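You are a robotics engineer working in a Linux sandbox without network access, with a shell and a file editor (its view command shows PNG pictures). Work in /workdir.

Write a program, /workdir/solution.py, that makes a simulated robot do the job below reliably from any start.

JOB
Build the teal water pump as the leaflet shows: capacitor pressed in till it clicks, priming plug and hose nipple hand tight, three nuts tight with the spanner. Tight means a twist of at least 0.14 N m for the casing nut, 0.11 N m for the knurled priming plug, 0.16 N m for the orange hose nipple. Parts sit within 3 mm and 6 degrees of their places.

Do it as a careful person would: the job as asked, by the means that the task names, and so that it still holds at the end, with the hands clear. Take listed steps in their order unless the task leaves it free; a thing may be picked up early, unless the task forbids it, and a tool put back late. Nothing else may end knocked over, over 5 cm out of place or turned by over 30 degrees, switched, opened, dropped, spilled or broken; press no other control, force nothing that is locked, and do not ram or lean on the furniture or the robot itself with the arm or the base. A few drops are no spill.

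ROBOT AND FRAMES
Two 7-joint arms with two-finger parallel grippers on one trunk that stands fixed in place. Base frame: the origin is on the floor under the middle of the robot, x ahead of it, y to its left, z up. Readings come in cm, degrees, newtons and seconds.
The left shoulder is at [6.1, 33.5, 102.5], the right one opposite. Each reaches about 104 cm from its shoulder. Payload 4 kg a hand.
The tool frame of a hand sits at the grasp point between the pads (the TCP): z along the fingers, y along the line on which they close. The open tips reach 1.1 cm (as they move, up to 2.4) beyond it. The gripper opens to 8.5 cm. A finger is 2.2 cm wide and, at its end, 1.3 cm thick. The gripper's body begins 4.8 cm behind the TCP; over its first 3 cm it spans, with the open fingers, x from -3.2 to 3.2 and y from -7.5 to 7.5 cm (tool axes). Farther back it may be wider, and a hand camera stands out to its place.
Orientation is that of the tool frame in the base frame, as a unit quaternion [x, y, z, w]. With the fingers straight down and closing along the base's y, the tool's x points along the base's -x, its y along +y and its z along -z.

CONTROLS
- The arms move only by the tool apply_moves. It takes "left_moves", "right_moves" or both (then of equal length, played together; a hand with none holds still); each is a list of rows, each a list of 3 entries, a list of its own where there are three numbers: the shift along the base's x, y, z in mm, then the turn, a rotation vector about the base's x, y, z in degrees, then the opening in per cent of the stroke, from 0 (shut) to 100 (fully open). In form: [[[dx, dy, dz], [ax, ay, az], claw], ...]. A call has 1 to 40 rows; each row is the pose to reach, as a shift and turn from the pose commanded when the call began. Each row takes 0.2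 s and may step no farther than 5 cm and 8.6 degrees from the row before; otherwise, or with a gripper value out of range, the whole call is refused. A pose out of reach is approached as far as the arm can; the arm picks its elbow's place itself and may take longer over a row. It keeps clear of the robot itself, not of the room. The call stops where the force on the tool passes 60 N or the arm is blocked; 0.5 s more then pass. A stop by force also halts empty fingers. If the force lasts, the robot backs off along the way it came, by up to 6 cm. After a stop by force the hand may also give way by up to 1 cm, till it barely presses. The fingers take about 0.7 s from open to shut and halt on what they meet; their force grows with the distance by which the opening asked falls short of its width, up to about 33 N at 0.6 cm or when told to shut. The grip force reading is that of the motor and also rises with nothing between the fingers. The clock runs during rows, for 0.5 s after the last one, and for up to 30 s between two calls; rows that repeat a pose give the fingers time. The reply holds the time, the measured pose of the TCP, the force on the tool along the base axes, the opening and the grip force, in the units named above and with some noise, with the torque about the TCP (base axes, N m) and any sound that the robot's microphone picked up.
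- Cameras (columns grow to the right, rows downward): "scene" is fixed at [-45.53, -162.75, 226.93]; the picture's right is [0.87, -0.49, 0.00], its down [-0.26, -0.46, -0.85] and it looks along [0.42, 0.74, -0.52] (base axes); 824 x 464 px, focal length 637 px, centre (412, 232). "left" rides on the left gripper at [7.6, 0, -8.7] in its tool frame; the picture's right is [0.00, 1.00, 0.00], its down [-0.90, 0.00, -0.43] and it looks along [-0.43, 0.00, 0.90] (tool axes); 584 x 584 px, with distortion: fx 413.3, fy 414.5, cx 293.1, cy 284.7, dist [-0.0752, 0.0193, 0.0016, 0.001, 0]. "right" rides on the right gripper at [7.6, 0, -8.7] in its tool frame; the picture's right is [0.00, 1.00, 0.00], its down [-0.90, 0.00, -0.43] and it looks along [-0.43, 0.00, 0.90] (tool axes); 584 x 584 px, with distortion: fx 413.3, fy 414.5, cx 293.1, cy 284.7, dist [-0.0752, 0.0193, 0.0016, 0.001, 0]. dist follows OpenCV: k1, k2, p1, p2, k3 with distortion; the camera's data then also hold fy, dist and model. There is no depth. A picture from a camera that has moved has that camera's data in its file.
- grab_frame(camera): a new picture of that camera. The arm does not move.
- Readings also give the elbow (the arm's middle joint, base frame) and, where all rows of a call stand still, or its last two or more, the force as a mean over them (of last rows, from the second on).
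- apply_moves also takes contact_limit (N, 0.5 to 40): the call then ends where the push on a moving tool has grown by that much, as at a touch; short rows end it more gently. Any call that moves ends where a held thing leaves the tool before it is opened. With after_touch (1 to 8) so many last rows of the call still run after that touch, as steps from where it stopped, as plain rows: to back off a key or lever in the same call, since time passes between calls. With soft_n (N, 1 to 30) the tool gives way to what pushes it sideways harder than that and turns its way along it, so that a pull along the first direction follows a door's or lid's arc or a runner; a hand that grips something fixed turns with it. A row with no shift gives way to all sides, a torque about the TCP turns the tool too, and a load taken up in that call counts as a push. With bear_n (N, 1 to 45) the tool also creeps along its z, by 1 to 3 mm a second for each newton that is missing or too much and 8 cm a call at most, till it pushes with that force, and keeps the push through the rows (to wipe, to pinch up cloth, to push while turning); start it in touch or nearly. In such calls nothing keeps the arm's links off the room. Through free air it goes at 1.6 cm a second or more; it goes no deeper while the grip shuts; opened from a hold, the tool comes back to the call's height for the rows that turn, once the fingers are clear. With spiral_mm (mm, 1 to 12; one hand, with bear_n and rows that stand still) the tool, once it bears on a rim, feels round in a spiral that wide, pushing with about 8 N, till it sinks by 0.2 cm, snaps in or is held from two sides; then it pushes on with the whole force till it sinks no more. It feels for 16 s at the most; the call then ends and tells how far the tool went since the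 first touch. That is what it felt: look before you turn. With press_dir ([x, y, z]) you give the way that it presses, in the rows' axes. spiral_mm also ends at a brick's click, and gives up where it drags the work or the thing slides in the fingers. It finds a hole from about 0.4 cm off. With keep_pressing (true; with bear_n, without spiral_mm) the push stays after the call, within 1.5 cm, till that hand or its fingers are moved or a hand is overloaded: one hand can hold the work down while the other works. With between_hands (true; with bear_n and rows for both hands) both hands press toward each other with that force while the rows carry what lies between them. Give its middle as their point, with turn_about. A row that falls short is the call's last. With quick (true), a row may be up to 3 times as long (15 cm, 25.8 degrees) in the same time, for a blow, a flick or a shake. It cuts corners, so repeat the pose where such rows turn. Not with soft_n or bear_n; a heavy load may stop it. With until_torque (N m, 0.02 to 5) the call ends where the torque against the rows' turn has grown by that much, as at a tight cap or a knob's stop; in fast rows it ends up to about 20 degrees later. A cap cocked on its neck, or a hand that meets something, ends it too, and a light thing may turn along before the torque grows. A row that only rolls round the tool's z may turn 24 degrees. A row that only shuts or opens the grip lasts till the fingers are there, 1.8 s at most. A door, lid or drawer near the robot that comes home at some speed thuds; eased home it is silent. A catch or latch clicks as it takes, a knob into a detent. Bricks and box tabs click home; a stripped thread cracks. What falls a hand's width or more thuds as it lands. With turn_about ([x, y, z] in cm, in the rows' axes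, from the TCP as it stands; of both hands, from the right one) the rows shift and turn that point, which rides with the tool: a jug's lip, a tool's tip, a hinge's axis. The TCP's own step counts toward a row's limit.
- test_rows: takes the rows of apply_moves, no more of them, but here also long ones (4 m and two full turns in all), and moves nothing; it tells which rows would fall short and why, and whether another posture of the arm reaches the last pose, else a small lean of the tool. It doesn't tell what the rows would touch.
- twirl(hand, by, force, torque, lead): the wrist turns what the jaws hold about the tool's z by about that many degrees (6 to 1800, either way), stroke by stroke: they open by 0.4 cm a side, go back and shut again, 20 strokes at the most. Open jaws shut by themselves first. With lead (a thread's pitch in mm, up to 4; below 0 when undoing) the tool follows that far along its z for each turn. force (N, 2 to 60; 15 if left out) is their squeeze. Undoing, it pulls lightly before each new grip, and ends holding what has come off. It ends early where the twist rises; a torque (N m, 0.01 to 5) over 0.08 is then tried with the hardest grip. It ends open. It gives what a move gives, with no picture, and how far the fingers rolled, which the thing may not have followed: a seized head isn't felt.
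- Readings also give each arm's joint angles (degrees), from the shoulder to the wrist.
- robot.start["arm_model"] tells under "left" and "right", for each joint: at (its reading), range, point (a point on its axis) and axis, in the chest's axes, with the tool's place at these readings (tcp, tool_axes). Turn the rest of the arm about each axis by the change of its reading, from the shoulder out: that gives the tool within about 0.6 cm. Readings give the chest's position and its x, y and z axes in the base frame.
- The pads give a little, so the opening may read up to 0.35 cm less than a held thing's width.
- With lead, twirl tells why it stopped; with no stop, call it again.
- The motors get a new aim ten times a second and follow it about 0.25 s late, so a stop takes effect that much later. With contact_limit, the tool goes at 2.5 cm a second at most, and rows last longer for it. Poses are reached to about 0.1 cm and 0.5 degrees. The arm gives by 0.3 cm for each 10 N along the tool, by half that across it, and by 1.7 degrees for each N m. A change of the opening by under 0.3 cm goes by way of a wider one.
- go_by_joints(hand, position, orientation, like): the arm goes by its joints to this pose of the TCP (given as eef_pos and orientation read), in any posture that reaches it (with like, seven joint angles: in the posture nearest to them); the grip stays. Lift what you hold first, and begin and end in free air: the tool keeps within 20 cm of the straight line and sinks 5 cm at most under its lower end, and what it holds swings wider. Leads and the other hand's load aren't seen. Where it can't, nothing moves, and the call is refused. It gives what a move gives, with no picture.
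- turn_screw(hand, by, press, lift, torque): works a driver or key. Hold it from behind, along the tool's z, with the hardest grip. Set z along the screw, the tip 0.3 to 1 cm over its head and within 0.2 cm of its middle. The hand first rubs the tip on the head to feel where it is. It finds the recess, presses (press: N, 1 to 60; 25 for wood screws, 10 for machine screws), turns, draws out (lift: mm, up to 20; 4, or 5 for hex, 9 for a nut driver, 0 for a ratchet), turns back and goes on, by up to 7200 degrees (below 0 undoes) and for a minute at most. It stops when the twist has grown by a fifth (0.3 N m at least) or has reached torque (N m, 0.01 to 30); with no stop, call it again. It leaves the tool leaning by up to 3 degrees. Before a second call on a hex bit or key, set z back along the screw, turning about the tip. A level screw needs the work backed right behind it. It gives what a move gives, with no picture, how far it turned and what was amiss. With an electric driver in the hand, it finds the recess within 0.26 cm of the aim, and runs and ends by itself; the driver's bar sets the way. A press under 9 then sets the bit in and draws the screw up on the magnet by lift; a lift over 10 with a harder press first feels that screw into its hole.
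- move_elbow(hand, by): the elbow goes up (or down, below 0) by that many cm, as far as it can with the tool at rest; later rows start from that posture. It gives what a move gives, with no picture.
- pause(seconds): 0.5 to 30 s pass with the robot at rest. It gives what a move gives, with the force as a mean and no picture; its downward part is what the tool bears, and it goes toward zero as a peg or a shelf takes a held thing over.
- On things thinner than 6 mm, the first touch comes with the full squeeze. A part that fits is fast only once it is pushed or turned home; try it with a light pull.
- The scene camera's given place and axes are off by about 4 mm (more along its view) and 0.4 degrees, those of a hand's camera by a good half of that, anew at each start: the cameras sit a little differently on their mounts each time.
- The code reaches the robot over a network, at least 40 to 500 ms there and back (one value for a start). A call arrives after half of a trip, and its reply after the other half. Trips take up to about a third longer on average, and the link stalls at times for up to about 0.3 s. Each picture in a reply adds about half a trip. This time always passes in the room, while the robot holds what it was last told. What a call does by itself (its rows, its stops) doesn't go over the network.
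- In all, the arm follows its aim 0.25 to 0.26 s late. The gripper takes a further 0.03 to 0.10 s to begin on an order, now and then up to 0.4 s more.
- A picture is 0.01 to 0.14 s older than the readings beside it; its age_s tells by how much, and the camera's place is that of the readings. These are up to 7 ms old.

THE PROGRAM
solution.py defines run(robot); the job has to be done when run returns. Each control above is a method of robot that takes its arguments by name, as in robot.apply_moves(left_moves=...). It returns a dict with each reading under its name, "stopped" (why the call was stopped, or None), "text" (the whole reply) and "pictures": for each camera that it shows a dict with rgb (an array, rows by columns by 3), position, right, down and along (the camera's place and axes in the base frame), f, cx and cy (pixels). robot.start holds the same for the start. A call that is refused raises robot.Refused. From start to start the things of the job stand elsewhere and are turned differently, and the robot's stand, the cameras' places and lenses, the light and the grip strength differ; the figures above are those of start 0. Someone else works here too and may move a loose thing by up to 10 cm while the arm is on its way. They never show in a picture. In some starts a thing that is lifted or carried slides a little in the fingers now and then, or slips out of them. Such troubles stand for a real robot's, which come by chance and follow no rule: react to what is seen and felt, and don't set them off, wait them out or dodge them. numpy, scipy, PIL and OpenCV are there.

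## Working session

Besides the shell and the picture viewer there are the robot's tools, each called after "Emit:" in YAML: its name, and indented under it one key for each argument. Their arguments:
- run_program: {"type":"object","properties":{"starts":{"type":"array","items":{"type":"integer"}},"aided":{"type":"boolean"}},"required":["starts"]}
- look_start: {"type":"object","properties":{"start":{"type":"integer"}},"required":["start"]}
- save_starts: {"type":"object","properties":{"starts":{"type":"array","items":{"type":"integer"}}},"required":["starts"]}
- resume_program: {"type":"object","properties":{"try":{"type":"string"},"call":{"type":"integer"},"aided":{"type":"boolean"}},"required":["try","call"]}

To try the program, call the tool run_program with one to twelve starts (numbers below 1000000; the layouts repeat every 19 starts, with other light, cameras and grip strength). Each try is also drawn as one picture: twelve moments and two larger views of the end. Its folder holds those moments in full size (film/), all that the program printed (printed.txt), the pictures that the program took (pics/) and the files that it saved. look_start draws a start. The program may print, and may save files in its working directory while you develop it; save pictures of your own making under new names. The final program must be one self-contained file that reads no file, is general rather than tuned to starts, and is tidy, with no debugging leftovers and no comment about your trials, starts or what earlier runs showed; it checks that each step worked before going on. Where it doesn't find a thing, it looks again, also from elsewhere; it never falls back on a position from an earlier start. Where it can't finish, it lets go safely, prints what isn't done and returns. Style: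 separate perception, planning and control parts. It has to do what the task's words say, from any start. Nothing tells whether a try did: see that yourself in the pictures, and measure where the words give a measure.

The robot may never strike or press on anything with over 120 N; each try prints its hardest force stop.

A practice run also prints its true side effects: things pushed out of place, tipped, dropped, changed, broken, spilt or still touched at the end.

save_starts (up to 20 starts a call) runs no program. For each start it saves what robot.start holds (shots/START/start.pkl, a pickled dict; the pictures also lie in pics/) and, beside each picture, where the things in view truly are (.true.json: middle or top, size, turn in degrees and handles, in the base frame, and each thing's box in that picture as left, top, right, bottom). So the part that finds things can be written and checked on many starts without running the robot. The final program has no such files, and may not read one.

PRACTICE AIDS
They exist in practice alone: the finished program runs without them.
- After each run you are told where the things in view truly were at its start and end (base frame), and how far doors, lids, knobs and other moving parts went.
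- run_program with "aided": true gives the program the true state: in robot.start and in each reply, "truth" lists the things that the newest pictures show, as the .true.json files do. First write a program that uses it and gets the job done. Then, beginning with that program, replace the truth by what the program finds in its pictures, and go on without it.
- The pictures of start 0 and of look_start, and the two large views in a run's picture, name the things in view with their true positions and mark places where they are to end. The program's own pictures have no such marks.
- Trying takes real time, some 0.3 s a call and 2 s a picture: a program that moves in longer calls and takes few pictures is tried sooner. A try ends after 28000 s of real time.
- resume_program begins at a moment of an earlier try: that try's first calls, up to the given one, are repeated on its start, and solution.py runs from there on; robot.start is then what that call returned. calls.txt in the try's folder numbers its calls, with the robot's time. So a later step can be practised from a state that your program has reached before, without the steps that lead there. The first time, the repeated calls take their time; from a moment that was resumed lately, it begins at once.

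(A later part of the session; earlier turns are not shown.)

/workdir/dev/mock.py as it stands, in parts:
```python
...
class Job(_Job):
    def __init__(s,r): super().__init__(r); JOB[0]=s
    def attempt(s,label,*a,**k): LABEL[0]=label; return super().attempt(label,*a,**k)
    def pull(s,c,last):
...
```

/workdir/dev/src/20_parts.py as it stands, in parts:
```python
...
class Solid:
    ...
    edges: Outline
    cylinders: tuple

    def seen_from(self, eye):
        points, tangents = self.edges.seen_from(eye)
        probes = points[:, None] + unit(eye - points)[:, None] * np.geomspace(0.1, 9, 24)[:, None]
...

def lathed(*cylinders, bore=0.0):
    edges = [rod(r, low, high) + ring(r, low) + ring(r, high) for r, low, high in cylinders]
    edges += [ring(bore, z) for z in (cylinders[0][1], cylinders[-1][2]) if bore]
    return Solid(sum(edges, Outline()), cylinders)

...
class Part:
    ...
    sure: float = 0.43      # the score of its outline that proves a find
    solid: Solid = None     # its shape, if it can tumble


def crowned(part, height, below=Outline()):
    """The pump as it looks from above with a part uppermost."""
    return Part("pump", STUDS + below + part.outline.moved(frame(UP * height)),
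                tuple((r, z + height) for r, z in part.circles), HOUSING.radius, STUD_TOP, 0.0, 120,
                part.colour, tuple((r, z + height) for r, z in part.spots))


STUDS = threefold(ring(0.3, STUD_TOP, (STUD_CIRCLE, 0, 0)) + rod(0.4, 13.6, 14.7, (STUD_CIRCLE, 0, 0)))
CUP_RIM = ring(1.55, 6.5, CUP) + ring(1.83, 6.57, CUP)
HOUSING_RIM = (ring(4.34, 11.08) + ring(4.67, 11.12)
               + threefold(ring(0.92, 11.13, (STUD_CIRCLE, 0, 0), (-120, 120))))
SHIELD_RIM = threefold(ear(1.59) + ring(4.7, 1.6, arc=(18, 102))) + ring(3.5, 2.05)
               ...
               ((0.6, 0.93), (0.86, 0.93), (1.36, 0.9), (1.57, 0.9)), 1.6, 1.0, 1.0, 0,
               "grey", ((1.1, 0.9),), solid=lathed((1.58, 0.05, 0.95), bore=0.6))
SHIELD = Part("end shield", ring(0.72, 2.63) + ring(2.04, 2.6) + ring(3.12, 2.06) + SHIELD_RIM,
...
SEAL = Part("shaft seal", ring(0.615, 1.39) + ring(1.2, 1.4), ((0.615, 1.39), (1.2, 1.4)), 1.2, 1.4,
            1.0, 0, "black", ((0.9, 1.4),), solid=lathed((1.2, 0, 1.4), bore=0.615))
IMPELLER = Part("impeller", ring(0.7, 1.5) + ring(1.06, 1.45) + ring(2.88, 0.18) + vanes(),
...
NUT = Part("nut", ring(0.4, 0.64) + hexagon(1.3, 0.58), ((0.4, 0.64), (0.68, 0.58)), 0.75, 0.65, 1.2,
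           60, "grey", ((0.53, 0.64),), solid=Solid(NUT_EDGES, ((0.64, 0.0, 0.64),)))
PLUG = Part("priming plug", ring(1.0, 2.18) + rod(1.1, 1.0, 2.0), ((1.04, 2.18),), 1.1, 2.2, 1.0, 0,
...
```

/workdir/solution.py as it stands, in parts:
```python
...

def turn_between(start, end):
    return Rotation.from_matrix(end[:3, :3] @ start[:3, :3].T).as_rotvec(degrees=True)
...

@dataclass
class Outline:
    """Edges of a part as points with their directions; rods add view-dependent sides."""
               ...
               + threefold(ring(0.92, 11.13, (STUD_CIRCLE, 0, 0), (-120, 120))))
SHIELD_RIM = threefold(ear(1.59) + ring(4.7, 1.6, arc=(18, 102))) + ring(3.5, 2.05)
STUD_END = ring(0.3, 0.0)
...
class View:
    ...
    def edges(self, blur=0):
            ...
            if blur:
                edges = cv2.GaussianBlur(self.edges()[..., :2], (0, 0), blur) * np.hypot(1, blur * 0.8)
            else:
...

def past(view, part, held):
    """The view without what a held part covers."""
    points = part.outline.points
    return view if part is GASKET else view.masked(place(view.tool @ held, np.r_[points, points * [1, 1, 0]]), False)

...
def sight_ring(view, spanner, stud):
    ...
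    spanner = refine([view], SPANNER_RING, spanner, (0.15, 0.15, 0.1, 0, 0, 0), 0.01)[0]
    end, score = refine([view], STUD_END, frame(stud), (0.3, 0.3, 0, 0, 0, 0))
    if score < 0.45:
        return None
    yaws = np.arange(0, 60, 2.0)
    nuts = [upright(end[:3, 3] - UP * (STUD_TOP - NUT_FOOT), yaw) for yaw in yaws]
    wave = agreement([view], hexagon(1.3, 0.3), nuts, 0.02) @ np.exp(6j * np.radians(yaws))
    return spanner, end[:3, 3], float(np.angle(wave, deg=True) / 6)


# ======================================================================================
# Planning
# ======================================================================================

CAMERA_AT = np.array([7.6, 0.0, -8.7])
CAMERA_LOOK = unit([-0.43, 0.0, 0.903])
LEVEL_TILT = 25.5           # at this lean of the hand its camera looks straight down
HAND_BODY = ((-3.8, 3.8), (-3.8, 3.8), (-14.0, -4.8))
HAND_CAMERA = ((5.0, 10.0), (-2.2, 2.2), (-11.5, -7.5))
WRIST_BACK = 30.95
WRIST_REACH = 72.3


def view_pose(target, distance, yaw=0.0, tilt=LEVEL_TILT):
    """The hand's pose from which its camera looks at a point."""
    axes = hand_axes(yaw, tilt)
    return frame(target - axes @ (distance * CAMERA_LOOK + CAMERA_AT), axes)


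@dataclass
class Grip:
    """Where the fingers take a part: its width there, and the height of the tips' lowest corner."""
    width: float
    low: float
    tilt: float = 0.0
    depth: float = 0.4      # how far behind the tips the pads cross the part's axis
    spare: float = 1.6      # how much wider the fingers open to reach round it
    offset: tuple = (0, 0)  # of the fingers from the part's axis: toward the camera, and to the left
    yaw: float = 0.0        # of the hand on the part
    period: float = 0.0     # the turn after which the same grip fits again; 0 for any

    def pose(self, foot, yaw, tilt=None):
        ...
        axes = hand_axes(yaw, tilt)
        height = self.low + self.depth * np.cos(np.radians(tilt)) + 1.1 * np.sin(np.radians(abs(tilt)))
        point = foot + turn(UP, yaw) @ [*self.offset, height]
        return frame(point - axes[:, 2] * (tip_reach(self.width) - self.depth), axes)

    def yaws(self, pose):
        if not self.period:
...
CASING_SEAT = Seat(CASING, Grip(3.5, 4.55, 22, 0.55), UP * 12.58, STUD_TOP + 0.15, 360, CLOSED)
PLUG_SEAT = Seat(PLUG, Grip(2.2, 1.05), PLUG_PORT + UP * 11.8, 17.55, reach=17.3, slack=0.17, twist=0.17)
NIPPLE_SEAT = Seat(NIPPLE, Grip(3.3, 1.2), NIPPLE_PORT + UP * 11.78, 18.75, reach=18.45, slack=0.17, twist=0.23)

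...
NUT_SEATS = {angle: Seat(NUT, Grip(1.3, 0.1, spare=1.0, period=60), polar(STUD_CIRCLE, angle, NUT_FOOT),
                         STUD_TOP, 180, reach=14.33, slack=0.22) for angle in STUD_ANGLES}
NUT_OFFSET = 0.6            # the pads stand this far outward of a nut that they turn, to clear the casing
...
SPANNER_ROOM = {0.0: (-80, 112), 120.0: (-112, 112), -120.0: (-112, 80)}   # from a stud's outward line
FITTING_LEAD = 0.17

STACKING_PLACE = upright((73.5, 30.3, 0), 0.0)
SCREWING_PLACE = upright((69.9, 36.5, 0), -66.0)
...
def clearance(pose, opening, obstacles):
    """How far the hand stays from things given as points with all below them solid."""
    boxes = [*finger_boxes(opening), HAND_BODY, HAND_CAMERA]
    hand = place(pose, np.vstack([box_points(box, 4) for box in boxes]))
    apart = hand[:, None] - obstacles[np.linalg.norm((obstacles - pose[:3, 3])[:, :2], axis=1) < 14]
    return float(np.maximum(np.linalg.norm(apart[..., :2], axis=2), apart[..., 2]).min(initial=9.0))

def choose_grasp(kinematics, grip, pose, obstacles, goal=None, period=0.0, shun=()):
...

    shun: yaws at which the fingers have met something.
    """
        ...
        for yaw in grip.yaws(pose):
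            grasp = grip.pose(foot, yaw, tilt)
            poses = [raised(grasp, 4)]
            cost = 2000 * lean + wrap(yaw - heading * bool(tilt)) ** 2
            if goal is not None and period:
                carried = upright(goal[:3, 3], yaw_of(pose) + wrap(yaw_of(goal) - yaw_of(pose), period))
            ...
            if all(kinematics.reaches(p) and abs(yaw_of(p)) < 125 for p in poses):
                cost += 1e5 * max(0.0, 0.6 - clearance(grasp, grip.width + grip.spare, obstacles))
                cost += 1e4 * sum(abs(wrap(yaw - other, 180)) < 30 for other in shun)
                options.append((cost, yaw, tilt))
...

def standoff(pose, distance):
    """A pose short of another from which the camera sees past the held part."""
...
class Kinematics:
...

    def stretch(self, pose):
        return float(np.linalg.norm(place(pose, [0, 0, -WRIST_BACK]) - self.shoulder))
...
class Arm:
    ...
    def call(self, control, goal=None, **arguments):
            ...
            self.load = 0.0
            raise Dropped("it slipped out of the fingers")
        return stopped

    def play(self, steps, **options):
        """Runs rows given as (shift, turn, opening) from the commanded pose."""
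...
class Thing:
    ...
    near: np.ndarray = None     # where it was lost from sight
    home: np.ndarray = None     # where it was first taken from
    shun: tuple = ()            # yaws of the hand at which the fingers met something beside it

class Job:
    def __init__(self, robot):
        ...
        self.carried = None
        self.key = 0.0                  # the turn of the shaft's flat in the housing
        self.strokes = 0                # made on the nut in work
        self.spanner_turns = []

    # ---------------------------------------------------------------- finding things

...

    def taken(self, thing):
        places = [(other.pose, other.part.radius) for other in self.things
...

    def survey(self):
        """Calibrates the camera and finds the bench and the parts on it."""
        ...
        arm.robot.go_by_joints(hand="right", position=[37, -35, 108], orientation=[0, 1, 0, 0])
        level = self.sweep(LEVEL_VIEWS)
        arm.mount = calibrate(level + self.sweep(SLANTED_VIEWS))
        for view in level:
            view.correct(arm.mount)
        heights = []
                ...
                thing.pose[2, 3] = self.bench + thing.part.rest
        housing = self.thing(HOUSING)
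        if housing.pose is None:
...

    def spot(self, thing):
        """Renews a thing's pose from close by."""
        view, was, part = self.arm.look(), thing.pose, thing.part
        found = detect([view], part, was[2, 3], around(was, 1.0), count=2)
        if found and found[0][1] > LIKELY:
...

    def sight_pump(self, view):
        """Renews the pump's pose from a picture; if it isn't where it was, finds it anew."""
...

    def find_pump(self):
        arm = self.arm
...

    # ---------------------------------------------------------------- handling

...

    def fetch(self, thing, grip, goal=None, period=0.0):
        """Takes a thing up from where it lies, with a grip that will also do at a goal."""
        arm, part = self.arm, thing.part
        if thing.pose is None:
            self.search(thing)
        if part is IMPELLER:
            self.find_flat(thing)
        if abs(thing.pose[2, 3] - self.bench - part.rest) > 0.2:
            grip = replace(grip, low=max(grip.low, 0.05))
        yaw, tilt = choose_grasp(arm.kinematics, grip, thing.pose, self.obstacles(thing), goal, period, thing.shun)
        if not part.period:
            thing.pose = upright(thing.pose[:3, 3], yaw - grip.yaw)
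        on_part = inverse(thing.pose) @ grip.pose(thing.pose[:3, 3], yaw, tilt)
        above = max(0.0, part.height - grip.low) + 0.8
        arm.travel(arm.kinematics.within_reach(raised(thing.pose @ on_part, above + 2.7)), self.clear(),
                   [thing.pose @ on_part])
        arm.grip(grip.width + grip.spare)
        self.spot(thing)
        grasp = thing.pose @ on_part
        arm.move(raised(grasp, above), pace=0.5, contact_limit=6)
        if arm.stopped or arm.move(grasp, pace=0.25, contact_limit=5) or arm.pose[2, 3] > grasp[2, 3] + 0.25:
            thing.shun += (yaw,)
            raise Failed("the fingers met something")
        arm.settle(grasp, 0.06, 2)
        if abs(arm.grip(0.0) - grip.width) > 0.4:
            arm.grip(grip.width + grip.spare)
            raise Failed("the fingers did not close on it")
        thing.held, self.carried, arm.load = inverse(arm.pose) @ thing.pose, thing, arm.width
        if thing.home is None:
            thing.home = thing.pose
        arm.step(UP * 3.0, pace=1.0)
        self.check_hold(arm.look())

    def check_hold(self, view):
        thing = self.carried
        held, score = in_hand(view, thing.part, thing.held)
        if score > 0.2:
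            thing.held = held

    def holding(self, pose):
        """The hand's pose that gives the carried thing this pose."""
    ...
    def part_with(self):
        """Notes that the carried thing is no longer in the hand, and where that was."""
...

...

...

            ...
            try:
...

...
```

View /tmp/a.png

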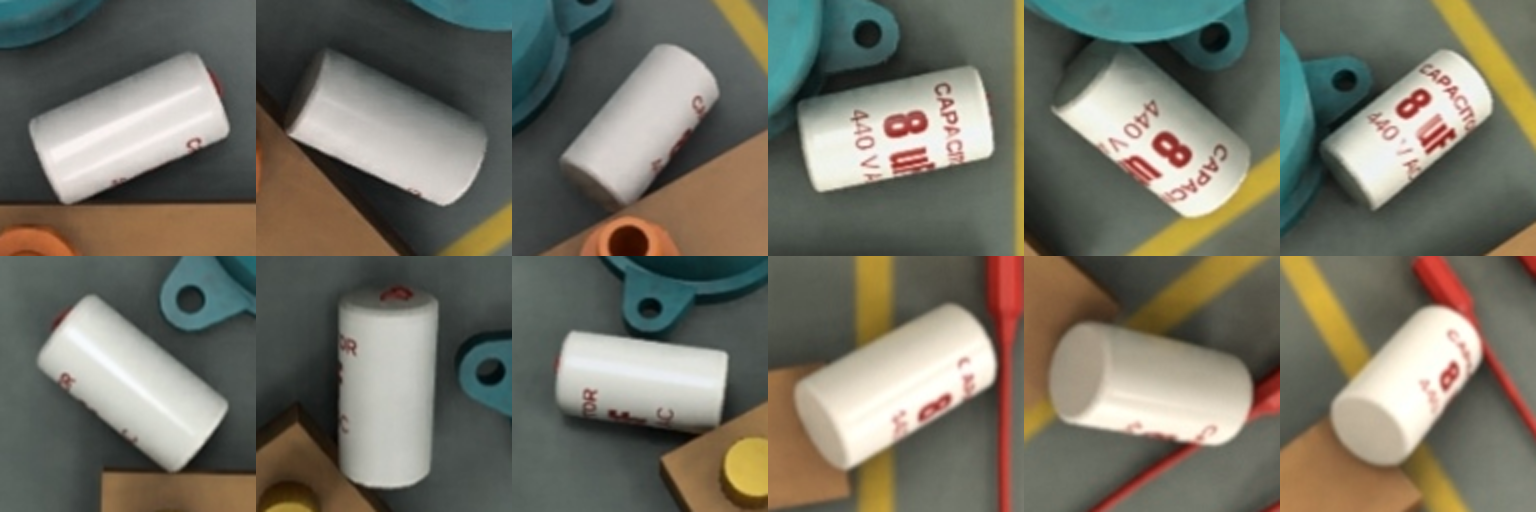

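```bash
cd /workdir && cat > /tmp/e3.py <<'E'
exec(open('dev/ed.py').read())
# ---------------- geometry
sub(H,'''def turn_between(start, end):''','''def tipping(pose):
    """The turn about its foot that has brought a thing from upright to its slight lean."""
    rotation = Rotation.from_rotvec(np.cross(UP, pose[:3, 2])).as_matrix()
    return frame(pose[:3, 3] - rotation @ pose[:3, 3], rotation)


def turn_between(start, end):''')
# ---------------- parts
sub(M,'''    solid: Solid = None     # its shape, if it can tumble
''','''    solid: Solid = None     # its shape, if it can tumble

    @property
    def extent(self):
        return float(np.linalg.norm(self.outline.points[:, :2], axis=1).max())

    @property
    def body(self):
        """Points whose hull holds the part."""
        return np.vstack([self.outline.points, self.outline.points * [1, 1, 0]])

    def upended(self, pose):
        return pose @ frame(UP * self.height, turn([1, 0, 0], 180))
''')
sub(M,'''SHIELD_RIM = ''','''FINS = ring(5.7, 0.0) + ring(5.7, 9.5)
OUTLET = ring(1.2, 4.2, polar(6.6, -60.0))
CAPACITOR_LEADS = ring(0.2, 5.85) + ring(0.45, 5.85) + ring(0.7, 5.85)
CAPACITOR_LETTERS = ring(1.5, 4.4) + ring(1.5, 4.7) + ring(1.5, 5.0)
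SHIELD_RIM = ''')
sub(M,'''        self.edges''','''        self.edges''',0) if False else None
# ---------------- perception
sub(V,'''    points = part.outline.points
    return view if part is GASKET else view.masked(place(view.tool @ held, np.r_[points, points * [1, 1, 0]]), False)''',
'''    return view if part is GASKET else view.masked(place(view.tool @ held, part.body), False)''')
block(V,'    end, score = refine([view], STUD_END',None,'''    end, score = refine([view], STUD_END, frame(stud), (0.3, 0.3, 0, 0, 0, 0))
    if score > 0.45:
        stud = end[:3, 3]
    yaws = np.arange(0, 60, 2.0)
    nuts = [upright(stud - UP * (STUD_TOP - NUT_FOOT), yaw) for yaw in yaws]
    wave = np.mean(agreement([view], hexagon(1.3, 0.3), nuts, 0.02) * np.exp(6j * np.radians(yaws)))
    if score > 0.45 or abs(wave) > 0.03:
        return spanner, stud, float(np.angle(wave, deg=True) / 6)
    return None


# ------------------------------------------------------------------ things that have gone astray

MAP_STEP = 0.15
MAP_XS, MAP_YS = np.arange(46.0, 91.0, MAP_STEP), np.arange(-10.0, 62.0, MAP_STEP)
MAP_LEVEL = 1.2             # over the bench
LEANING = 25.0              # a part that leans more than this has fallen over


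def is_mat(image):
    return np.hypot((image[..., 0] / image[..., 1] - 0.9) / 0.06, (image[..., 2] / image[..., 1] - 0.98) / 0.1) < 1


def is_wood(image):
    return np.hypot(image[..., 0] / image[..., 1] - 1.28, image[..., 2] / image[..., 1] - 0.7) < 0.13


def bench_map(view, bench):
    """The bench as a view shows it, with the colour cast and the exposure taken out, and its mask."""
    image, clear = view.plan(MAP_XS, MAP_YS, bench + MAP_LEVEL)
    image = (cv2.GaussianBlur(image, (0, 0), 0.7) + 4) / view.white
    return (image / np.median(image[is_mat(image) & (clear > 0.9)])).astype(np.float32), clear > 0.9


def novelties(maps, earlier, part, bench):
    """Points where something of a part's size has turned up on the bench, the plainest first."""
    found, near = [], np.ones((3, 3))
    size = min(part.radius, 2.5) / MAP_STEP
    for (now, clear), (was, _) in zip(maps, earlier):
        change = np.maximum(now - cv2.dilate(was, near), cv2.erode(was, near) - now).max(2)
        plain = is_mat(now) | is_wood(now) | (part.colour != "teal") & (now[..., 1] > 1.3 * now[..., 0])
        density = cv2.GaussianBlur(np.clip(4 * change - 0.3, 0, 1) * (clear & ~plain), (0, 0), 0.7 * size)
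        peaks = np.argwhere((density == maximum_filter(density, int(3 * size))) & (density > 0.1))
        found += [(density[i, j], np.array([MAP_XS[i], MAP_YS[j], bench])) for i, j in peaks]
    return [point for _, point in sorted(found, key=lambda item: -item[0])]


def tumbled(views, part, point):
    """The likeliest poses of a part that has fallen over near a point; the first view is from above."""
    middle, reach = point + UP * MAP_LEVEL, 1.2 + 0.25 * max(part.height, part.radius)
    steps = np.arange(-reach, reach, min(0.3, part.radius / 5))
    middles = middle + np.array(list(itertools.product(steps, steps, [0.0])))
    yaws = np.arange(0, 360, np.clip(60 / part.height, 5, 15))
    found = []
    for yaw, lean in [(0, 180), *itertools.product(yaws, (65, 90, 115))]:
        rotation = turn(UP, yaw) @ turn([1, 0, 0], lean)
        poses = np.tile(frame(rotation=rotation), (len(middles), 1, 1))
        poses[:, :3, 3] = middles - rotation[:, 2] * part.height / 2
        scores = agreement(views[:1], part.solid, poses, min(0.12, part.radius / 12))
        found.append((scores.max(), poses[scores.argmax()]))
    sight = (views[0].eye - middle) / (views[0].eye - middle)[2]
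    fits = []
    for _, pose in found[:1] + sorted(found[1:], key=lambda item: -item[0])[:8]:
        line = [shifted(pose, sight * rise) for rise in np.arange(-1.0, 3.8, 0.2)]
        pose = line[agreement(views, part.solid, line, 0.1).argmax()]
        fits.append(refine(views, part.solid, pose, (0.3, 0.3, 0.3, 12, 12, 0), 0.002, pose[:3, :3]))
    return fits


def red_marks(views, pose):
    """How well the capacitor's red leads and letters show where a pose has them."""
    total = 0.0
    for view, (marks, toll) in itertools.product(views, ((CAPACITOR_LEADS, 0.04), (CAPACITOR_LETTERS, 0.0))):
        points = Solid(marks, CAPACITOR.solid.cylinders).seen_from(place(inverse(pose), view.eye))[0]
        if len(points):
            r, g, _ = (sample(view.rgb, view.project(place(pose, points))) / view.white).T
            total += np.sum((r > 1.25 * g) - toll)
    return total


def study(views, part, point, taken):
    """The pose of a part that has come to rest near a point, whichever way up, and its score."""
    def merit(fit):
        edges = sum(len(part.solid.seen_from(place(inverse(fit[0]), view.eye))[0]) for view in views)
        return agreement(views, part.solid, fit[0])[0] * edges ** 0.25

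    area = around(frame(point), 1.5 + part.extent)
    standing = [fit for rise in (0, 1, 2) for fit in detect(views, part, point[2] + rise, area, taken, 2, 0.6)]
    fits = [refine(views, part.outline, pose, (0.3, 0.3, 0.4, 10, 10, 4 * bool(part.period)), 0.002)
            for pose, _ in sorted(standing, key=lambda fit: -fit[1])[:2]]
    if part.solid:
        fits += [(pose, score) for pose, score in tumbled(views, part, point)
                 if all(gap(pose, other) > radius for other, radius in taken)]
    if not fits:
        return None, 0.0
    pose, score = max(fits, key=merit if part.solid else lambda fit: fit[1])
    score *= min(1.0, 0.5 + colour_share(views, part, pose))
    if part is CAPACITOR:
        pose = max(pose, part.upended(pose), key=lambda option: red_marks(views, option))
    elif part.solid and part.solid.reversible and lean_of(pose) > 90:
        pose = part.upended(pose)
    if np.radians(lean_of(pose)) * part.extent < 0.13:
        pose = upright(pose[:3, 3], yaw_of(pose))
    return pose, score
''')
sub(M,'''    cylinders: tuple

    def seen_from''','''    cylinders: tuple
    reversible: bool = False    # whether it serves either way up

    def seen_from''')
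sub(M,'def lathed(*cylinders, bore=0.0):','def lathed(*cylinders, bore=0.0, reversible=False):')
sub(M,'return Solid(sum(edges, Outline()), cylinders)','return Solid(sum(edges, Outline()), cylinders, reversible)')
sub(M,'solid=lathed((1.58, 0.05, 0.95), bore=0.6))','solid=lathed((1.58, 0.05, 0.95), bore=0.6, reversible=True))')
sub(M,'solid=lathed((1.2, 0, 1.4), bore=0.615))','solid=lathed((1.2, 0, 1.4), bore=0.615, reversible=True))')
sub(M,'((0.64, 0.0, 0.64),)))','((0.66, 0.0, 0.64),), reversible=True))')
# ---------------- planning
sub(P,'''WRIST_BACK = 30.95
WRIST_REACH = 72.3
''','''HAND_WRIST = ((-5.0, 5.0), (-5.0, 5.0), (-35.0, -16.0))
WRIST_BACK = 30.95
WRIST_REACH = 72.3
WRIST_LEFT = 56.3           # farther left the forearm would meet the wall
''')
sub(P,'''@dataclass
class Grip:''','''def pinch(point, width, yaw, tilt, depth):
    """The hand's pose with a point between the pads, so far behind the tips."""
    axes = hand_axes(yaw, tilt)
    return frame(point - axes[:, 2] * (tip_reach(width) - depth), axes)


def hand_points(pose, opening):
    return place(pose, np.vstack([box_points(box, 4) for box in (*finger_boxes(opening), HAND_BODY, HAND_CAMERA)]))


@dataclass
class Grip:''')
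block(P,'''        axes = hand_axes(yaw, tilt)
        height = self.low''','    def yaws(','''        height = self.low + self.depth * np.cos(np.radians(tilt)) + 1.1 * np.sin(np.radians(abs(tilt)))
        return pinch(foot + turn(UP, yaw) @ [*self.offset, height], self.width, yaw, tilt, self.depth)

''')
sub(P,'''    boxes = [*finger_boxes(opening), HAND_BODY, HAND_CAMERA]
    hand = place(pose, np.vstack([box_points(box, 4) for box in boxes]))
    apart = hand[:, None] - obstacles[np.linalg.norm((obstacles - pose[:3, 3])[:, :2], axis=1) < 14]
''','''    near = obstacles[np.linalg.norm((obstacles - pose[:3, 3])[:, :2], axis=1) < 14]
    apart = hand_points(pose, opening)[:, None] - near
''')
sub(P,'''            grasp = grip.pose(foot, yaw, tilt)
            poses = [raised(grasp, 4)]
            cost = 2000 * lean + wrap(yaw - heading * bool(tilt)) ** 2
''','''            level = grip.pose(foot, yaw, tilt)
            grasp, opening = tipping(pose) @ level, grip.width + grip.spare
            poses = [raised(grasp, 4)]
            cost = 2000 * lean + wrap(yaw - heading * bool(tilt)) ** 2
            cost += 2e4 * (hand_points(level, opening)[:, 2].min() - hand_points(grasp, opening)[:, 2].min())
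''')
sub(P,'clearance(grasp, grip.width + grip.spare, obstacles))','clearance(grasp, opening, obstacles))')
sub(P,'''def standoff(pose, distance):''','''class Ground:
    """How high things stand on the bench: holders wherever no mat shows, the known things, and the walls."""

    def __init__(self, maps, bodies, bench):
        bare = np.any([is_mat(image) & clear for image, clear in maps], 0)
        heights = np.where(cv2.medianBlur(bare.astype(np.uint8), 5), 0.0, 1.5)
        for points in bodies:
            hull = cv2.convexHull(self.cells(points)[:, ::-1].astype(np.int32))
            patch = cv2.fillConvexPoly(np.zeros_like(heights), hull, points[:, 2].max() - bench)
            heights = np.maximum(heights, cv2.dilate(patch, np.ones((7, 7))))
        heights[MAP_XS > 88.0] = heights[:, MAP_YS > 60.0] = 99.0
        self.bench, self.tops = bench, bench + heights

    @staticmethod
    def cells(points):
        cells = np.round((points[..., :2] - [MAP_XS[0], MAP_YS[0]]) / MAP_STEP).astype(int)
        return np.clip(cells, 0, [len(MAP_XS) - 1, len(MAP_YS) - 1])

    def overlap(self, points):
        """How deep points reach into things, summed."""
        cells = self.cells(points)
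        return np.clip(self.tops[cells[..., 0], cells[..., 1]] + 0.1 - points[..., 2], 0, 2).sum(-1)


@dataclass
class Lift:
    """A way to take a fallen part, and the lean of the hand that sets it down again."""
    grasp: np.ndarray
    width: float
    tilt: float
    cost: float

    def points(self, pose):
        return np.vstack([hand_points(pose, self.width + LIFT_SPARE), place(pose, box_points(HAND_WRIST, 5))])


def waist(part, pose):
    """The middle of a part's thickest piece, and its width."""
    radius, low, high = max(part.solid.cylinders)
    return place(pose, UP * (low + high) / 2), 2 * radius


def lifts(part, pose):
    """Ways to turn a fallen part: upright if the hand can lean that far, else only onto its side."""
    (point, width), axis = waist(part, pose), pose[:3, 2]
    tipping_angle = np.degrees(np.arctan2(part.solid.cylinders[0][0], part.height / 2))
    settles = tipping_angle - 8 if tipping_angle > 45 else 0.0      # from this lean it drops onto its foot
    ends = ((0, settles, 0), (90, 0, 40), (-90, 0, 40))
    period = 180 if part.solid.reversible else 360
    yaws = np.arange(-150, 151, 30) if axis[2] < -0.9 else bearing_of(axis) + np.array([0, 180])
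    for yaw, tilt, depth in itertools.product(yaws, (-35, -28, -14, 0, 14, 28, 45, 62), (1.0, 0.6, 0.25)):
        lean = np.degrees(np.arctan2(axis @ polar(1, yaw), axis[2]))
        for (end, slack, cost), turns in itertools.product(ends, (-period, 0, period)):
            needed = tilt + lean + turns - end
            setting = np.clip(np.clip(needed, -28, 62), needed - slack, needed + slack)
            if -35 <= setting <= 78 and not (end and part is IMPELLER):
                cost += max(0, setting - 62) + 0.1 * (abs(tilt) + abs(needed - setting)) - 4 * depth
                yield Lift(pinch(point, width, yaw, tilt, depth), width, setting, cost)
    if abs(axis[2]) < 0.45 and 2 < part.height < 6.5:
        for side, tilt, depth in itertools.product((90, -90), (-20, 0, 20), (0.8, 0.3)):
            grasp = pinch(place(pose, UP * part.height / 2), part.height, bearing_of(axis) + side, tilt, depth)
            yield Lift(grasp, part.height, tilt, 50 + 0.1 * abs(tilt) - 4 * depth)


def choose_lift(kinematics, part, pose, ground, shun):
    """The best way to take a fallen part; shun: grasps at which the fingers have met something."""
    def cost(lift):
        again = sum(np.linalg.norm(turn_between(lift.grasp, grasp)) < 12 for grasp in shun)
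        return lift.cost + 60 * again + 8 * ground.overlap(lift.points(lift.grasp))

    options = [lift for lift in lifts(part, pose)
               if hand_points(lift.grasp, lift.width)[:, 2].min() > ground.bench + 0.05]
    for lift in sorted(options, key=cost):
        if kinematics.can_descend(lift.grasp):
            return lift
    raise Failed("it lies out of the arm's reach")


def choose_spot(kinematics, part, pose, lift, ground):
    """The hand's pose that sets a lifted part down on the bare mat, with room to take it up again."""
    spots = np.array(list(itertools.product(np.arange(51, 80, 1.5), np.arange(4, 56, 1.5), [ground.bench])))
    options = []
    for yaw in range(-140, 141, 20):
        hand = frame(rotation=hand_axes(yaw, lift.tilt))
        rest = hand @ inverse(lift.grasp) @ pose
        (point, width), edges = waist(part, rest), place(rest, part.solid.edges.points)
        origin = np.r_[point[:2], edges[:, 2].min()]
        hand, point, edges = shifted(hand, -origin), point - origin, edges - origin
        lying = 80 < lean_of(rest) < 100
        again = pinch(point, width, bearing_of(rest[:3, 2]) * lying, -28 * lying, 0.3)
        if abs(yaw_of(again)) > 150:
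            continue
        points = np.vstack([lift.points(hand), lift.points(again), edges, ring(part.radius + 0.8, 0.2).points])
        for spot, overlap in zip(spots, ground.overlap(points + spots[:, None])):
            if kinematics.reaches(shifted(again, spot + 5 * UP)):
                cost = 8 * overlap + 0.03 * abs(yaw) + 0.1 * gap(frame(spot), pose)
                options.append((cost, shifted(hand, spot)))
    for _, hand in sorted(options, key=lambda option: option[0])[:300]:
        if kinematics.can_descend(hand):
            return hand
    raise Failed("there is no room to set it down")


def standoff(pose, distance):''')
sub(P,'''STACKING_PLACE =''','''LIFT_SPARE = 1.5            # how much wider than a fallen part the fingers open

STACKING_PLACE =''')
sub(P,'''FITTING_LEAD = 0.17

LIFT''','''FITTING_LEAD = 0.17
FIRST_TURN = 130.0          # that starts a fitting's thread
LIFT''')
sub(P,'reach=17.3, slack=0.17,','reach=17.3, slack=0.6,')
sub(P,'reach=18.45, slack=0.17,','reach=18.45, slack=0.6,')
sub(P,'reach=14.33, slack=0.22)','reach=14.33, slack=0.42)')
block(P,'    def stretch(self, pose):',None,'''    def can_descend(self, pose):
        """Whether the hand gets straight down to a pose, with the wrist bent."""
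        angles = self.posture(raised(pose, 4), [pose]) if self.reaches(raised(pose, 4)) else None
        return angles is not None and abs(angles[5]) > 15 and abs(angles[6]) < 165

    def reaches(self, pose):
        wrist = place(pose, [0, 0, -WRIST_BACK])
        return np.linalg.norm(wrist - self.shoulder) < WRIST_REACH and wrist[1] < WRIST_LEFT

    def heading(self, point):
        return bearing_of(point - self.shoulder)

    def within_reach(self, pose):
        """The pose, drawn off the wall and toward the shoulder on its level as far as needed."""
        pose = shifted(pose, [0, min(0.0, WRIST_LEFT - 0.01 - place(pose, [0, 0, -WRIST_BACK])[1]), 0])
        for _ in range(200):
            if self.reaches(pose):
                break
            pose = shifted(pose, polar(-0.2, self.heading(place(pose, [0, 0, -WRIST_BACK]))))
        return pose


''')
# ---------------- control
sub(A,'''            raise Dropped("it slipped out of the fingers")
''','''            raise Dropped("it slipped out of the fingers")
        if "left the tool" in (stopped or ""):
            raise Failed("a move was cut short")
''')
E
python3 /tmp/e3.py && cat > /tmp/e4.py <<'E'
exec(open('dev/ed.py').read())
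sub(J,'''    home: np.ndarray = None     # where it was first taken from
    shun: tuple = ()            # yaws of the hand at which the fingers met something beside it''','''    home: np.ndarray = None     # where it is put back
    shun: tuple = ()            # poses of the hand at which the fingers met something beside it''')
sub(J,'''        self.key = 0.0 ''','''        self.maps = {}                  # of the bench as it was found
        self.key = 0.0 ''')
sub(J,'''        self.spanner_turns = []
''','''        self.spanner_turns = []
        self.threaded = False           # whether the fitting in work has taken its thread
''')
block(J,'    def taken(self, thing):','    def survey(self):','''    def taken(self, thing, core=5.0):
        """Places that belong to other things, each with its radius."""
        places = [(other.pose, other.part.radius) for other in self.things
                  if other is not thing and other.pose is not None]
        if self.pump is None:
            return places
        studs = [(frame(self.stud(angle)), 1.0) for angle in STUD_ANGLES if thing.part is NUT]
        return places + studs + [(self.pump, core)]

    def pump_bodies(self):
        if self.pump is None:
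            return []
        bodies = [(self.look.outline + FINS).points[np.linalg.norm((self.look.outline + FINS).points[:, :2], axis=1) < 7]]
        bodies += [CAPACITOR.body * [1.2, 1.2, 1] + CAPACITOR_SEAT.foot]
        bodies += [OUTLET.points + CASING_SEAT.foot] if self.look is CLOSED else []
        return [place(self.pump, points) for points in bodies]

    def bodies(self, thing):
        """Everything that is known but one thing, each as points whose hull holds it."""
        return self.pump_bodies() + [place(other.pose, other.part.body) for other in self.things
                                     if other is not thing and other.pose is not None]

''')
sub(J,'''        level = self.sweep(LEVEL_VIEWS)
        arm.mount = calibrate(level + self.sweep(SLANTED_VIEWS))
        for view in level:
''','''        level, slanted = self.sweep(LEVEL_VIEWS), self.sweep(SLANTED_VIEWS)
        arm.mount = calibrate(level + slanted)
        for view in level + slanted:
''')
block(J,'        housing = self.thing(HOUSING)','    def spot(self, thing):','''        for stations, views in ((LEVEL_VIEWS, level), (SLANTED_VIEWS, slanted)):
            self.maps[stations] = [bench_map(view, self.bench) for view in views]
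        housing = self.thing(HOUSING)
        self.pump = self.search(housing) if housing.pose is None else housing.pose
        self.things.remove(housing)

    def leads(self, thing):
        """Points where a lost thing may rest: where it was lost, where something like it shows, or on the pump."""
        part, taken = thing.part, self.taken(thing)
        if thing.near is not None and (self.pump is None or gap(thing.near, self.pump) > 6.0):
            yield np.r_[thing.near[:2, 3], self.bench]
        for stations in (LEVEL_VIEWS, SLANTED_VIEWS):
            views = self.sweep(stations)
            found = [fit for rest in {part.rest, 0.0} for fit in detect(views, part, self.bench + rest, WORK_AREA, taken)]
            found = [(np.r_[pose[:2, 3], self.bench], score) for pose, score in sorted(found, key=lambda fit: -fit[1])]
            yield from [point for point, score in found[:2] if score > part.sure]
            maps = [bench_map(without(view, self.bodies(thing)), self.bench) for view in views]
            yield from novelties(maps, self.maps[stations], part, self.bench)[:10]
            yield from [point for point, score in found[:2] if score > 0.2]
            if self.pump is not None and stations is LEVEL_VIEWS:
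                views = self.look_round(self.pump[:3, 3] + UP * (self.height - 3), 26)
                found = [fit for rise in np.arange(6.0, self.height + 0.5) for fit in
                         detect(views, part, self.bench + rise, around(self.pump, 9.0), self.hidden(thing), 1, 0.6)]
                yield from [pose[:3, 3] - UP for pose, score in sorted(found, key=lambda fit: -fit[1])[:2] if score > 0.2]

    def hidden(self, thing):
        """Places where something else would pass for a thing."""
        return self.taken(thing, 1.5 if thing.part.colour == "grey" else 0.0)

    def look_round(self, point, distance):
        """Three pictures of a place, from above and from the sides that the pump doesn't hide."""
        arm, views = self.arm, []
        away = 180.0 if self.pump is None else bearing_of(point - self.pump[:3, 3])
        obstacles = np.vstack([point, *self.bodies(None)])
        for offset in (polar(1, away), polar(distance / 3, away - 70), polar(distance / 3, away + 70)):
            pose = view_pose(np.minimum(point + offset, [86, 53, 999]), distance)
            while clearance(arm.kinematics.within_reach(pose), STROKE, obstacles) < 2.5:
                pose = raised(pose, 1.0)
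            arm.travel(arm.kinematics.within_reach(pose), self.clear())
            views.append(without(arm.look(), self.pump_bodies()[:1] if point[2] < self.bench + 4 else []))
        return views

    def search(self, thing):
        """The pose of a lost thing, whichever way up it rests."""
        part, seen, best = thing.part, [], (None, 0.0)
        self.arm.grip(STROKE)
        for point in self.leads(thing):
            if all(np.linalg.norm(point - other) > 1.2 + 0.3 * part.extent for other in seen):
                seen.append(point)
                views = self.look_round(point, 16.5 + max(part.extent, part.height / 2))
                best = max(best, study(views, part, point, self.hidden(thing)), key=lambda fit: fit[1])
                if best[1] > part.sure or (best[1] > LIKELY and len(seen) > 3):
                    return best[0]
        if best[1] > 0.25:
            return best[0]
        raise Failed(f"the {part.name} is not to be found")

    def lose(self, thing, near):
        if thing.near is None or gap(near, thing.near) > 1.0:
            thing.shun = ()
        thing.pose, thing.near = None, near

''')
block(J,'''        found = detect([view], part, was[2, 3]''','    def sight_pump(','''        if lean_of(was) > 0.1:
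            found = [refine([view], part.outline, was, (0.3, 0.3, 0, 0, 0, 3 * bool(part.period)))]
        else:
            found = detect([view], part, was[2, 3], around(was, 1.0), count=2)
        if found and found[0][1] > LIKELY:
            pose = found[0][0]
            spin = wrap(yaw_of(pose) - yaw_of(was), part.period) if part.period else 0.0
            thing.pose = frame(pose[:3, 3], turn(UP, spin) @ was[:3, :3])
            if gap(pose, was) < 0.6:
                return view
        else:
            self.lose(thing, was)
        raise Failed("it was not where it had been")

''')
block(J,'    def find_pump(self):','    # ---------------------------------------------------------------- handling','''    def find_pump(self, *looks):
        """Finds the pump round its last place, as it has looked so far or in other ways."""
        arm, thing = self.arm, self.carried
        for yaw, distance in ((0, 22), (-30, 28), (30, 28)):
            pose = view_pose(self.pump[:3, 3] + UP * self.height, distance, yaw)
            if thing:
                pose = shifted(pose, polar(-8.0, yaw + 60 * (thing.part is SPANNER)))
            arm.travel(arm.kinematics.within_reach(pose), self.clear(self.hang()))
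            view = past(arm.look(), thing.part, thing.held) if thing else arm.look()
            for look in (self.look, *looks):
                found = detect([view], look, self.bench, around(self.pump, 13.0), count=3)
                if found and found[0][1] > LIKELY:
                    pose = found[0][0]
                    options = [turned(pose, a, pose[:3, 3]) for a in np.arange(0, 360, look.period)]
                    pose = min(options, key=lambda option: abs(wrap(yaw_of(option) - yaw_of(self.pump))))
                    self.pump = refine([view], look.outline, pose, (0.3, 0.3, 0, 0, 0, 2))[0]
                    return
        raise Failed("the pump is not to be found")

    def overview(self, *looks):
        """A picture of the pump from straight above, between the open fingers; renews its pose."""
        arm = self.arm
        for _ in range(2):
            pose = view_pose(self.pump[:3, 3] + UP * self.height, 17, yaw_of(self.pump) / 2)
            arm.travel(arm.kinematics.within_reach(pose), self.clear())
            arm.grip(STROKE)
            view = arm.look()
            for look in (*looks, self.look):
                pose, score = refine([view], look.outline, self.pump, (0.4, 0.4, 0, 0, 0, 3))
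                if score > LIKELY:
                    self.pump = pose
                    return view
            self.find_pump(*looks)
        raise Failed("the pump doesn't show clearly")

''')
block(J,'    def fetch(self, thing, grip','    def check_hold(','''    def fetch(self, thing, grip, goal=None, period=0.0):
        """Takes a thing up from where it lies, with a grip that will also do at a goal."""
        arm, part = self.arm, thing.part
        if thing.pose is None:
            self.recover(thing)
        if part is IMPELLER:
            self.find_flat(thing)
        if part is GASKET and (lean_of(thing.pose) > 0.1 or thing.pose[2, 3] < self.bench + part.rest - 0.4):
            grip = replace(grip, period=0)
        obstacles = np.vstack(self.bodies(thing))
        yaw, tilt = choose_grasp(arm.kinematics, grip, thing.pose, obstacles, goal, period, thing.shun)
        foot, tipped = thing.pose[:3, 3], tipping(thing.pose)
        if not part.period:
            thing.pose = tipped @ upright(foot, yaw - grip.yaw)
        on_part = inverse(thing.pose) @ tipped @ grip.pose(foot, yaw, tilt)
        above = max(0.0, part.height - grip.low) + 0.8
        arm.travel(arm.kinematics.within_reach(thing.pose @ raised(on_part, above + 2.7)), self.clear(),
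                   [thing.pose @ on_part])
        arm.grip(grip.width + grip.spare)
        self.spot(thing)
        if arm.move(thing.pose @ raised(on_part, above), pace=0.5, contact_limit=6):
            thing.shun += (thing.pose @ on_part,)
            raise Failed("the fingers met something")
        self.take(thing, thing.pose, thing.pose @ on_part, grip.width, 0.25 + max(0.0, -grip.low))
        self.check_hold(arm.look())

    def take(self, thing, pose, grasp, width, short):
        """Goes down round a thing, shuts the fingers and lifts it; they may stop so far short of the grasp."""
        arm, opening = self.arm, self.arm.opening
        touched = arm.move(grasp, pace=0.25, contact_limit=5)
        if arm.pose[2, 3] > grasp[2, 3] + short:
            thing.shun += (grasp,)
            raise Failed("the fingers met something")
        if not touched:
            arm.settle(grasp, 0.06, 2)
        if abs(arm.grip(0.0) - width) > 0.4:
            arm.grip(opening)
            thing.shun += (grasp,)
            raise Failed("the fingers did not close on it")
        thing.held, self.carried, arm.load = inverse(arm.pose) @ pose, thing, arm.width
        if thing.home is None or thing.part is not SPANNER:
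            thing.home = pose
        arm.step(UP * 3.0, pace=1.0)

    def recover(self, thing):
        """Finds a lost thing, and stands it up again if it has fallen over."""
        for _ in range(5):
            pose = self.search(thing)
            if lean_of(pose) < LEANING:
                thing.pose = pose
                return
            self.lose(thing, frame(waist(thing.part, pose)[0]))
            self.turn_over(thing, pose)
        raise Failed("it doesn't stay upright")

    def turn_over(self, thing, pose):
        """Takes a fallen part and sets it down upright, or at least so that it can be stood up next."""
        arm, part = self.arm, thing.part
        ground = Ground([bench_map(view, self.bench) for view in self.sweep(LEVEL_VIEWS)], self.bodies(thing), self.bench)
        lift = choose_lift(arm.kinematics, part, pose, ground, thing.shun)
        spot = choose_spot(arm.kinematics, part, pose, lift, ground)
        arm.grip(lift.width + LIFT_SPARE)
        arm.travel(raised(lift.grasp, 4.0), self.clear(9.0), [lift.grasp])
        self.take(thing, pose, lift.grasp, lift.width, 0.5)
        arm.travel(raised(spot, 3.0), self.clear(9.0), [spot])
        arm.settle(raised(spot, 1.2), 0.1, 2)
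        arm.lower(2.0, 3, 0.08)
        self.part_with()
        arm.grip(lift.width + LIFT_SPARE)
        arm.step(UP * 4.0, pace=0.5)
        self.withdraw(9.0)

''')
sub(J,'''        self.lose(self.carried, self.arm.pose @ self.carried.held)
''','''        thing = self.carried
        self.lose(thing, self.arm.pose @ thing.held @ frame(UP * min(thing.part.height / 2, 4.2)))
''')
block(J,'    def withdraw(self):','    def attempt(','''    def withdraw(self):
        """Takes the hand straight up, off whatever it is at."""
        arm = self.arm
        rise = self.clear(self.hang()) - arm.pose[2, 3]
        if rise > 0.5:
            arm.move(arm.kinematics.within_reach(raised(arm.aim, min(rise, 4.0))), pace=1.5)

    def put_back(self):
        """Sets the carried thing down where it was taken from."""
        arm, thing = self.arm, self.carried
        arm.travel(arm.kinematics.within_reach(self.holding(raised(thing.home, 3.0))), self.clear(self.hang()))
        if not self.holds_fallen():
            self.check_hold(arm.look())
        arm.settle(self.holding(raised(thing.home, 1.2)), 0.06, 3)
        arm.lower(1.2 if thing.part is SPANNER else 1.5, 5)
        if self.holds_fallen():
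            self.part_with()
        else:
            thing.pose = thing.home
        self.release()
        self.withdraw()

    def holds_fallen(self):
        return self.carried is not None and lean_of(self.carried.home) > LEANING

''')
sub(J,'        self.withdraw(9.0)\n','')
sub(J,'tries=7):','tries=9):')
sub(J,'if self.carried and count % 2 == 0:','if self.holds_fallen() or (self.carried and count % 2 == 0):')
block(J,'''        for push in (lambda''','    def shaft_yaw(self):','''        for force in (5, 10) if seat.reach else (5, 10, 0):
            if force:
                arm.lower(self.foot_height() - depth + 0.6, force, 0.08)
            else:
                arm.feel(8)
            if self.foot_height() < depth + seat.slack:
                return
        arm.move(self.holding(above(max(seat.entry + 1.0, self.foot_height()))), pace=0.8)
        raise Failed("it stops short of its seat")

    def seen_in(self, seat):
        """Looks whether a part sits in its place."""
        view = self.overview(seat.look) if seat.look else self.overview()
        part, expected = seat.part, self.pump @ frame(seat.foot)
        if part.period:
            expected = best_yaw([view], part.outline, expected, min(part.period, 60))
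        pose, score = refine([view], part.outline, expected, (0.3, 0.3, 0.5, 2, 2, 3 * bool(part.period)), 0.005)
        proud = pose[2, 3] - expected[2, 3] - (1.0 if part is CAPACITOR else 0.0)
        return score > part.sure and gap(pose, expected) < 0.3 and proud < 0.4 and lean_of(pose) < 5

    def fitted(self, seat):
        self.things.remove(self.thing(seat.part))
        self.height = max(self.height, seat.foot[2] + seat.part.height)
        self.look = seat.look or self.look

''')
sub(J,'''        if thing.pose is None and part is not CAPACITOR and self.in_place(seat):
            return
''','''        if thing.pose is None and not self.carried and self.seen_in(seat):
            if part is CAPACITOR:
                self.press_again(seat)
            return self.fitted(seat)
''')
sub(J,'''        self.withdraw()
        if not self.in_place(seat):
            raise Failed("it is not seen in its place")

    def find_flat''','''        self.withdraw()
        if not self.seen_in(seat):
            raise Failed("it is not seen in its place")
        return self.fitted(seat)

    def find_flat''')
sub(J,'''        raise Failed("no click was heard")
''','''        raise Failed("no click was heard")

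    def press_again(self, seat):
        """Presses the shut fingers on a capacitor that stands in its cup, unless it is felt to be home."""
        arm = self.arm
        top = pinch(place(self.pump, seat.foot + UP * CAPACITOR.height), 0.0, 0.0, 10.0, -0.2)
        arm.grip(0.0)
        arm.travel(raised(top, 2.5), self.clear(), [top])
        arm.heard = ""
        arm.lower(3.0, 5)
        if arm.pose[2, 3] > top[2, 3] + 0.2:
            self.press_home()
        self.withdraw()
''')
sub(J,'''        stud = frame(self.stud(angle, 14.0))
        found = detect([self.overview()], NUT,''','''        view = self.overview()
        stud = frame(self.stud(angle, 14.0))
        found = detect([view], NUT,''')
sub(J,'''        self.tow(SCREWING_PLACE)
        centre = self.nut_on(angle) if thing.pose is None else None
        if centre is None:
''','''        self.tow(SCREWING_PLACE)
        centre = self.nut_on(angle) if thing.pose is None and not self.carried else None
        if centre is None:
''')
block(J,'''    def run_down(self, centre, start):''','''        arm.grip(NUT_SHUT)
        limit''','''    def reach_round(self, start, opening, ahead=()):
        """Brings the open fingers round a part that is on its thread."""
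        arm = self.arm
        arm.grip(opening)
        if np.linalg.norm((start - arm.pose)[:3, 3]) > 2.0:
            arm.travel(raised(start, 2.5), self.clear(), [start, *ahead])
        if arm.move(start, pace=0.3, contact_limit=6):
            raise Failed("the fingers met something beside it")

    def run_down(self, centre, start):
        """Turns a nut down stroke by stroke: fast at first, then feeling for its seat."""
        arm = self.arm
        self.reach_round(start, NUT_LOOSE + 0.3, [turned(start, -NUT_STROKE, centre)])
''')
sub(J,'''                arm.step(-UP * 0.15, hold=3)
            self.ring_off()''','''                arm.step(-UP * 0.15, hold=3)
            if self.foot_height() < NUT_FOOT + 0.42:
                return
            self.ring_off()''')
block(J,'    def screw_in(self, seat):','    # ---------------------------------------------------------------- the whole','''    def start_thread(self, seat):
        """Sets a fitting into its port, gives it its first turn and tries it with a light pull; gives its foot."""
        arm = self.arm
        self.set_on(seat)
        foot = (arm.pose @ self.carried.held)[:3, 3]
        sink = 0.06 + FITTING_LEAD * FIRST_TURN / 360
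        arm.follow([(raised(turned(arm.aim, -FIRST_TURN * share, foot), -sink * share), 0.0)
                    for share in np.linspace(0, 1, 23)[1:]])
        for _ in range(6):
            arm.step(UP * 0.1, hold=3)
            if arm.force[2] < -2.5:
                arm.step(-UP * 0.1)
                self.part_with()
                self.threaded = True
                arm.grip(seat.grip.width + 1.0)
                arm.orbit(foot, FIRST_TURN)
                return foot
        raise Failed("it doesn't take the thread")

    def screw_in(self, seat):
        """Sets a fitting into its port and turns it hand tight."""
        arm, thing = self.arm, self.thing(seat.part)
        self.tow(SCREWING_PLACE)
        if self.threaded:
            self.overview()
            foot = place(self.pump, seat.foot + UP * 0.25)
        else:
            if not self.carried:
                self.fetch(thing, seat.grip)
            foot = self.start_thread(seat)
        self.height = max(self.height, seat.entry + seat.part.height)
        self.reach_round(seat.grip.pose(foot, 0.0), seat.grip.width + 1.0)
        stops = 0
        for _ in range(5):
            arm.call("twirl", hand="left", by=1440, force=15, torque=seat.twist, lead=10 * FITTING_LEAD)
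            arm.opening = arm.width
            if arm.width < seat.grip.width / 2:
                self.threaded = False
                raise Failed("it has come out of its port")
            stops = stops + 1 if "rose to the torque" in arm.reply["text"] else 0
            if stops == 2:
                break
        else:
            raise Failed("it doesn't get tight")
        self.withdraw()
        if not self.seen_in(seat):
            raise Failed("it is not seen in its place")
        self.threaded = False
        self.fitted(seat)

''')
sub(J,'''    except Failed:
        print("Not done: " + "; ".join(label for label, *_ in steps))''','''    except Exception as trouble:
        print(f"Stopped ({trouble}). Not done: " + "; ".join(label for label, *_ in steps))''')
sub(V,'''def past(view, part, held):''','''def without(view, bodies):
    """The view without what some things cover."""
    for points in bodies:
        view = view.masked(points, False)
    return view


def past(view, part, held):''')
sub(V,'view.masked(place(view.tool @ held, part.body), False)','without(view, [place(view.tool @ held, part.body)])')
sub(P,'''    shun: yaws at which the fingers have met something.''','''    shun: grasps at which the fingers have met something.''')
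sub(P,'abs(wrap(yaw - other, 180)) < 30 for other in shun','abs(wrap(yaw - yaw_of(other), 180)) < 30 for other in shun')
sub(J,'''        bodies = [(self.look.outline + FINS).points[np.linalg.norm((self.look.outline + FINS).points[:, :2], axis=1) < 7]]
        bodies += [CAPACITOR.body * [1.2, 1.2, 1] + CAPACITOR_SEAT.foot]
''','''        bodies = [(FINS + STUDS + ring(1.5, self.height)).points, CAPACITOR.body * [1.2, 1.2, 1] + CAPACITOR_SEAT.foot]
''')
sub(J,'''bodies += [OUTLET.points + CASING_SEAT.foot] if''','''bodies += [np.r_[CASING.body, OUTLET.points] + CASING_SEAT.foot] if''')
E
python3 /tmp/e4.py && dev/build.sh final && wc -l solution.py && grep -n "in_place\|obstacles(\|stretch" dev/src/* dev/hooks.py dev/mock.py | cut -c1-140
```

```text
2081 solution.py
dev/mock.py:14:        s.q=np.array(st['left_joint angles']); s.pose=frame(st['left_eef_pos'],Rotation.from_quat(st['left_orientation']).as_
dev/mock.py:28:        s.pose=p; pts=s.kin.forward(s.q)[1]; s.elbow=max(s.elbow,pts[3,1]); s.wrist=max(s.wrist,(round(pts[5,1],1),LABEL[0]) 
dev/mock.py:77:    m=Mock(k); CORNER.clear(); t=time.time(); print('start',k,len(m.world),end=': '); run(m); print('   calls',m.n,'rows',m.r
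```

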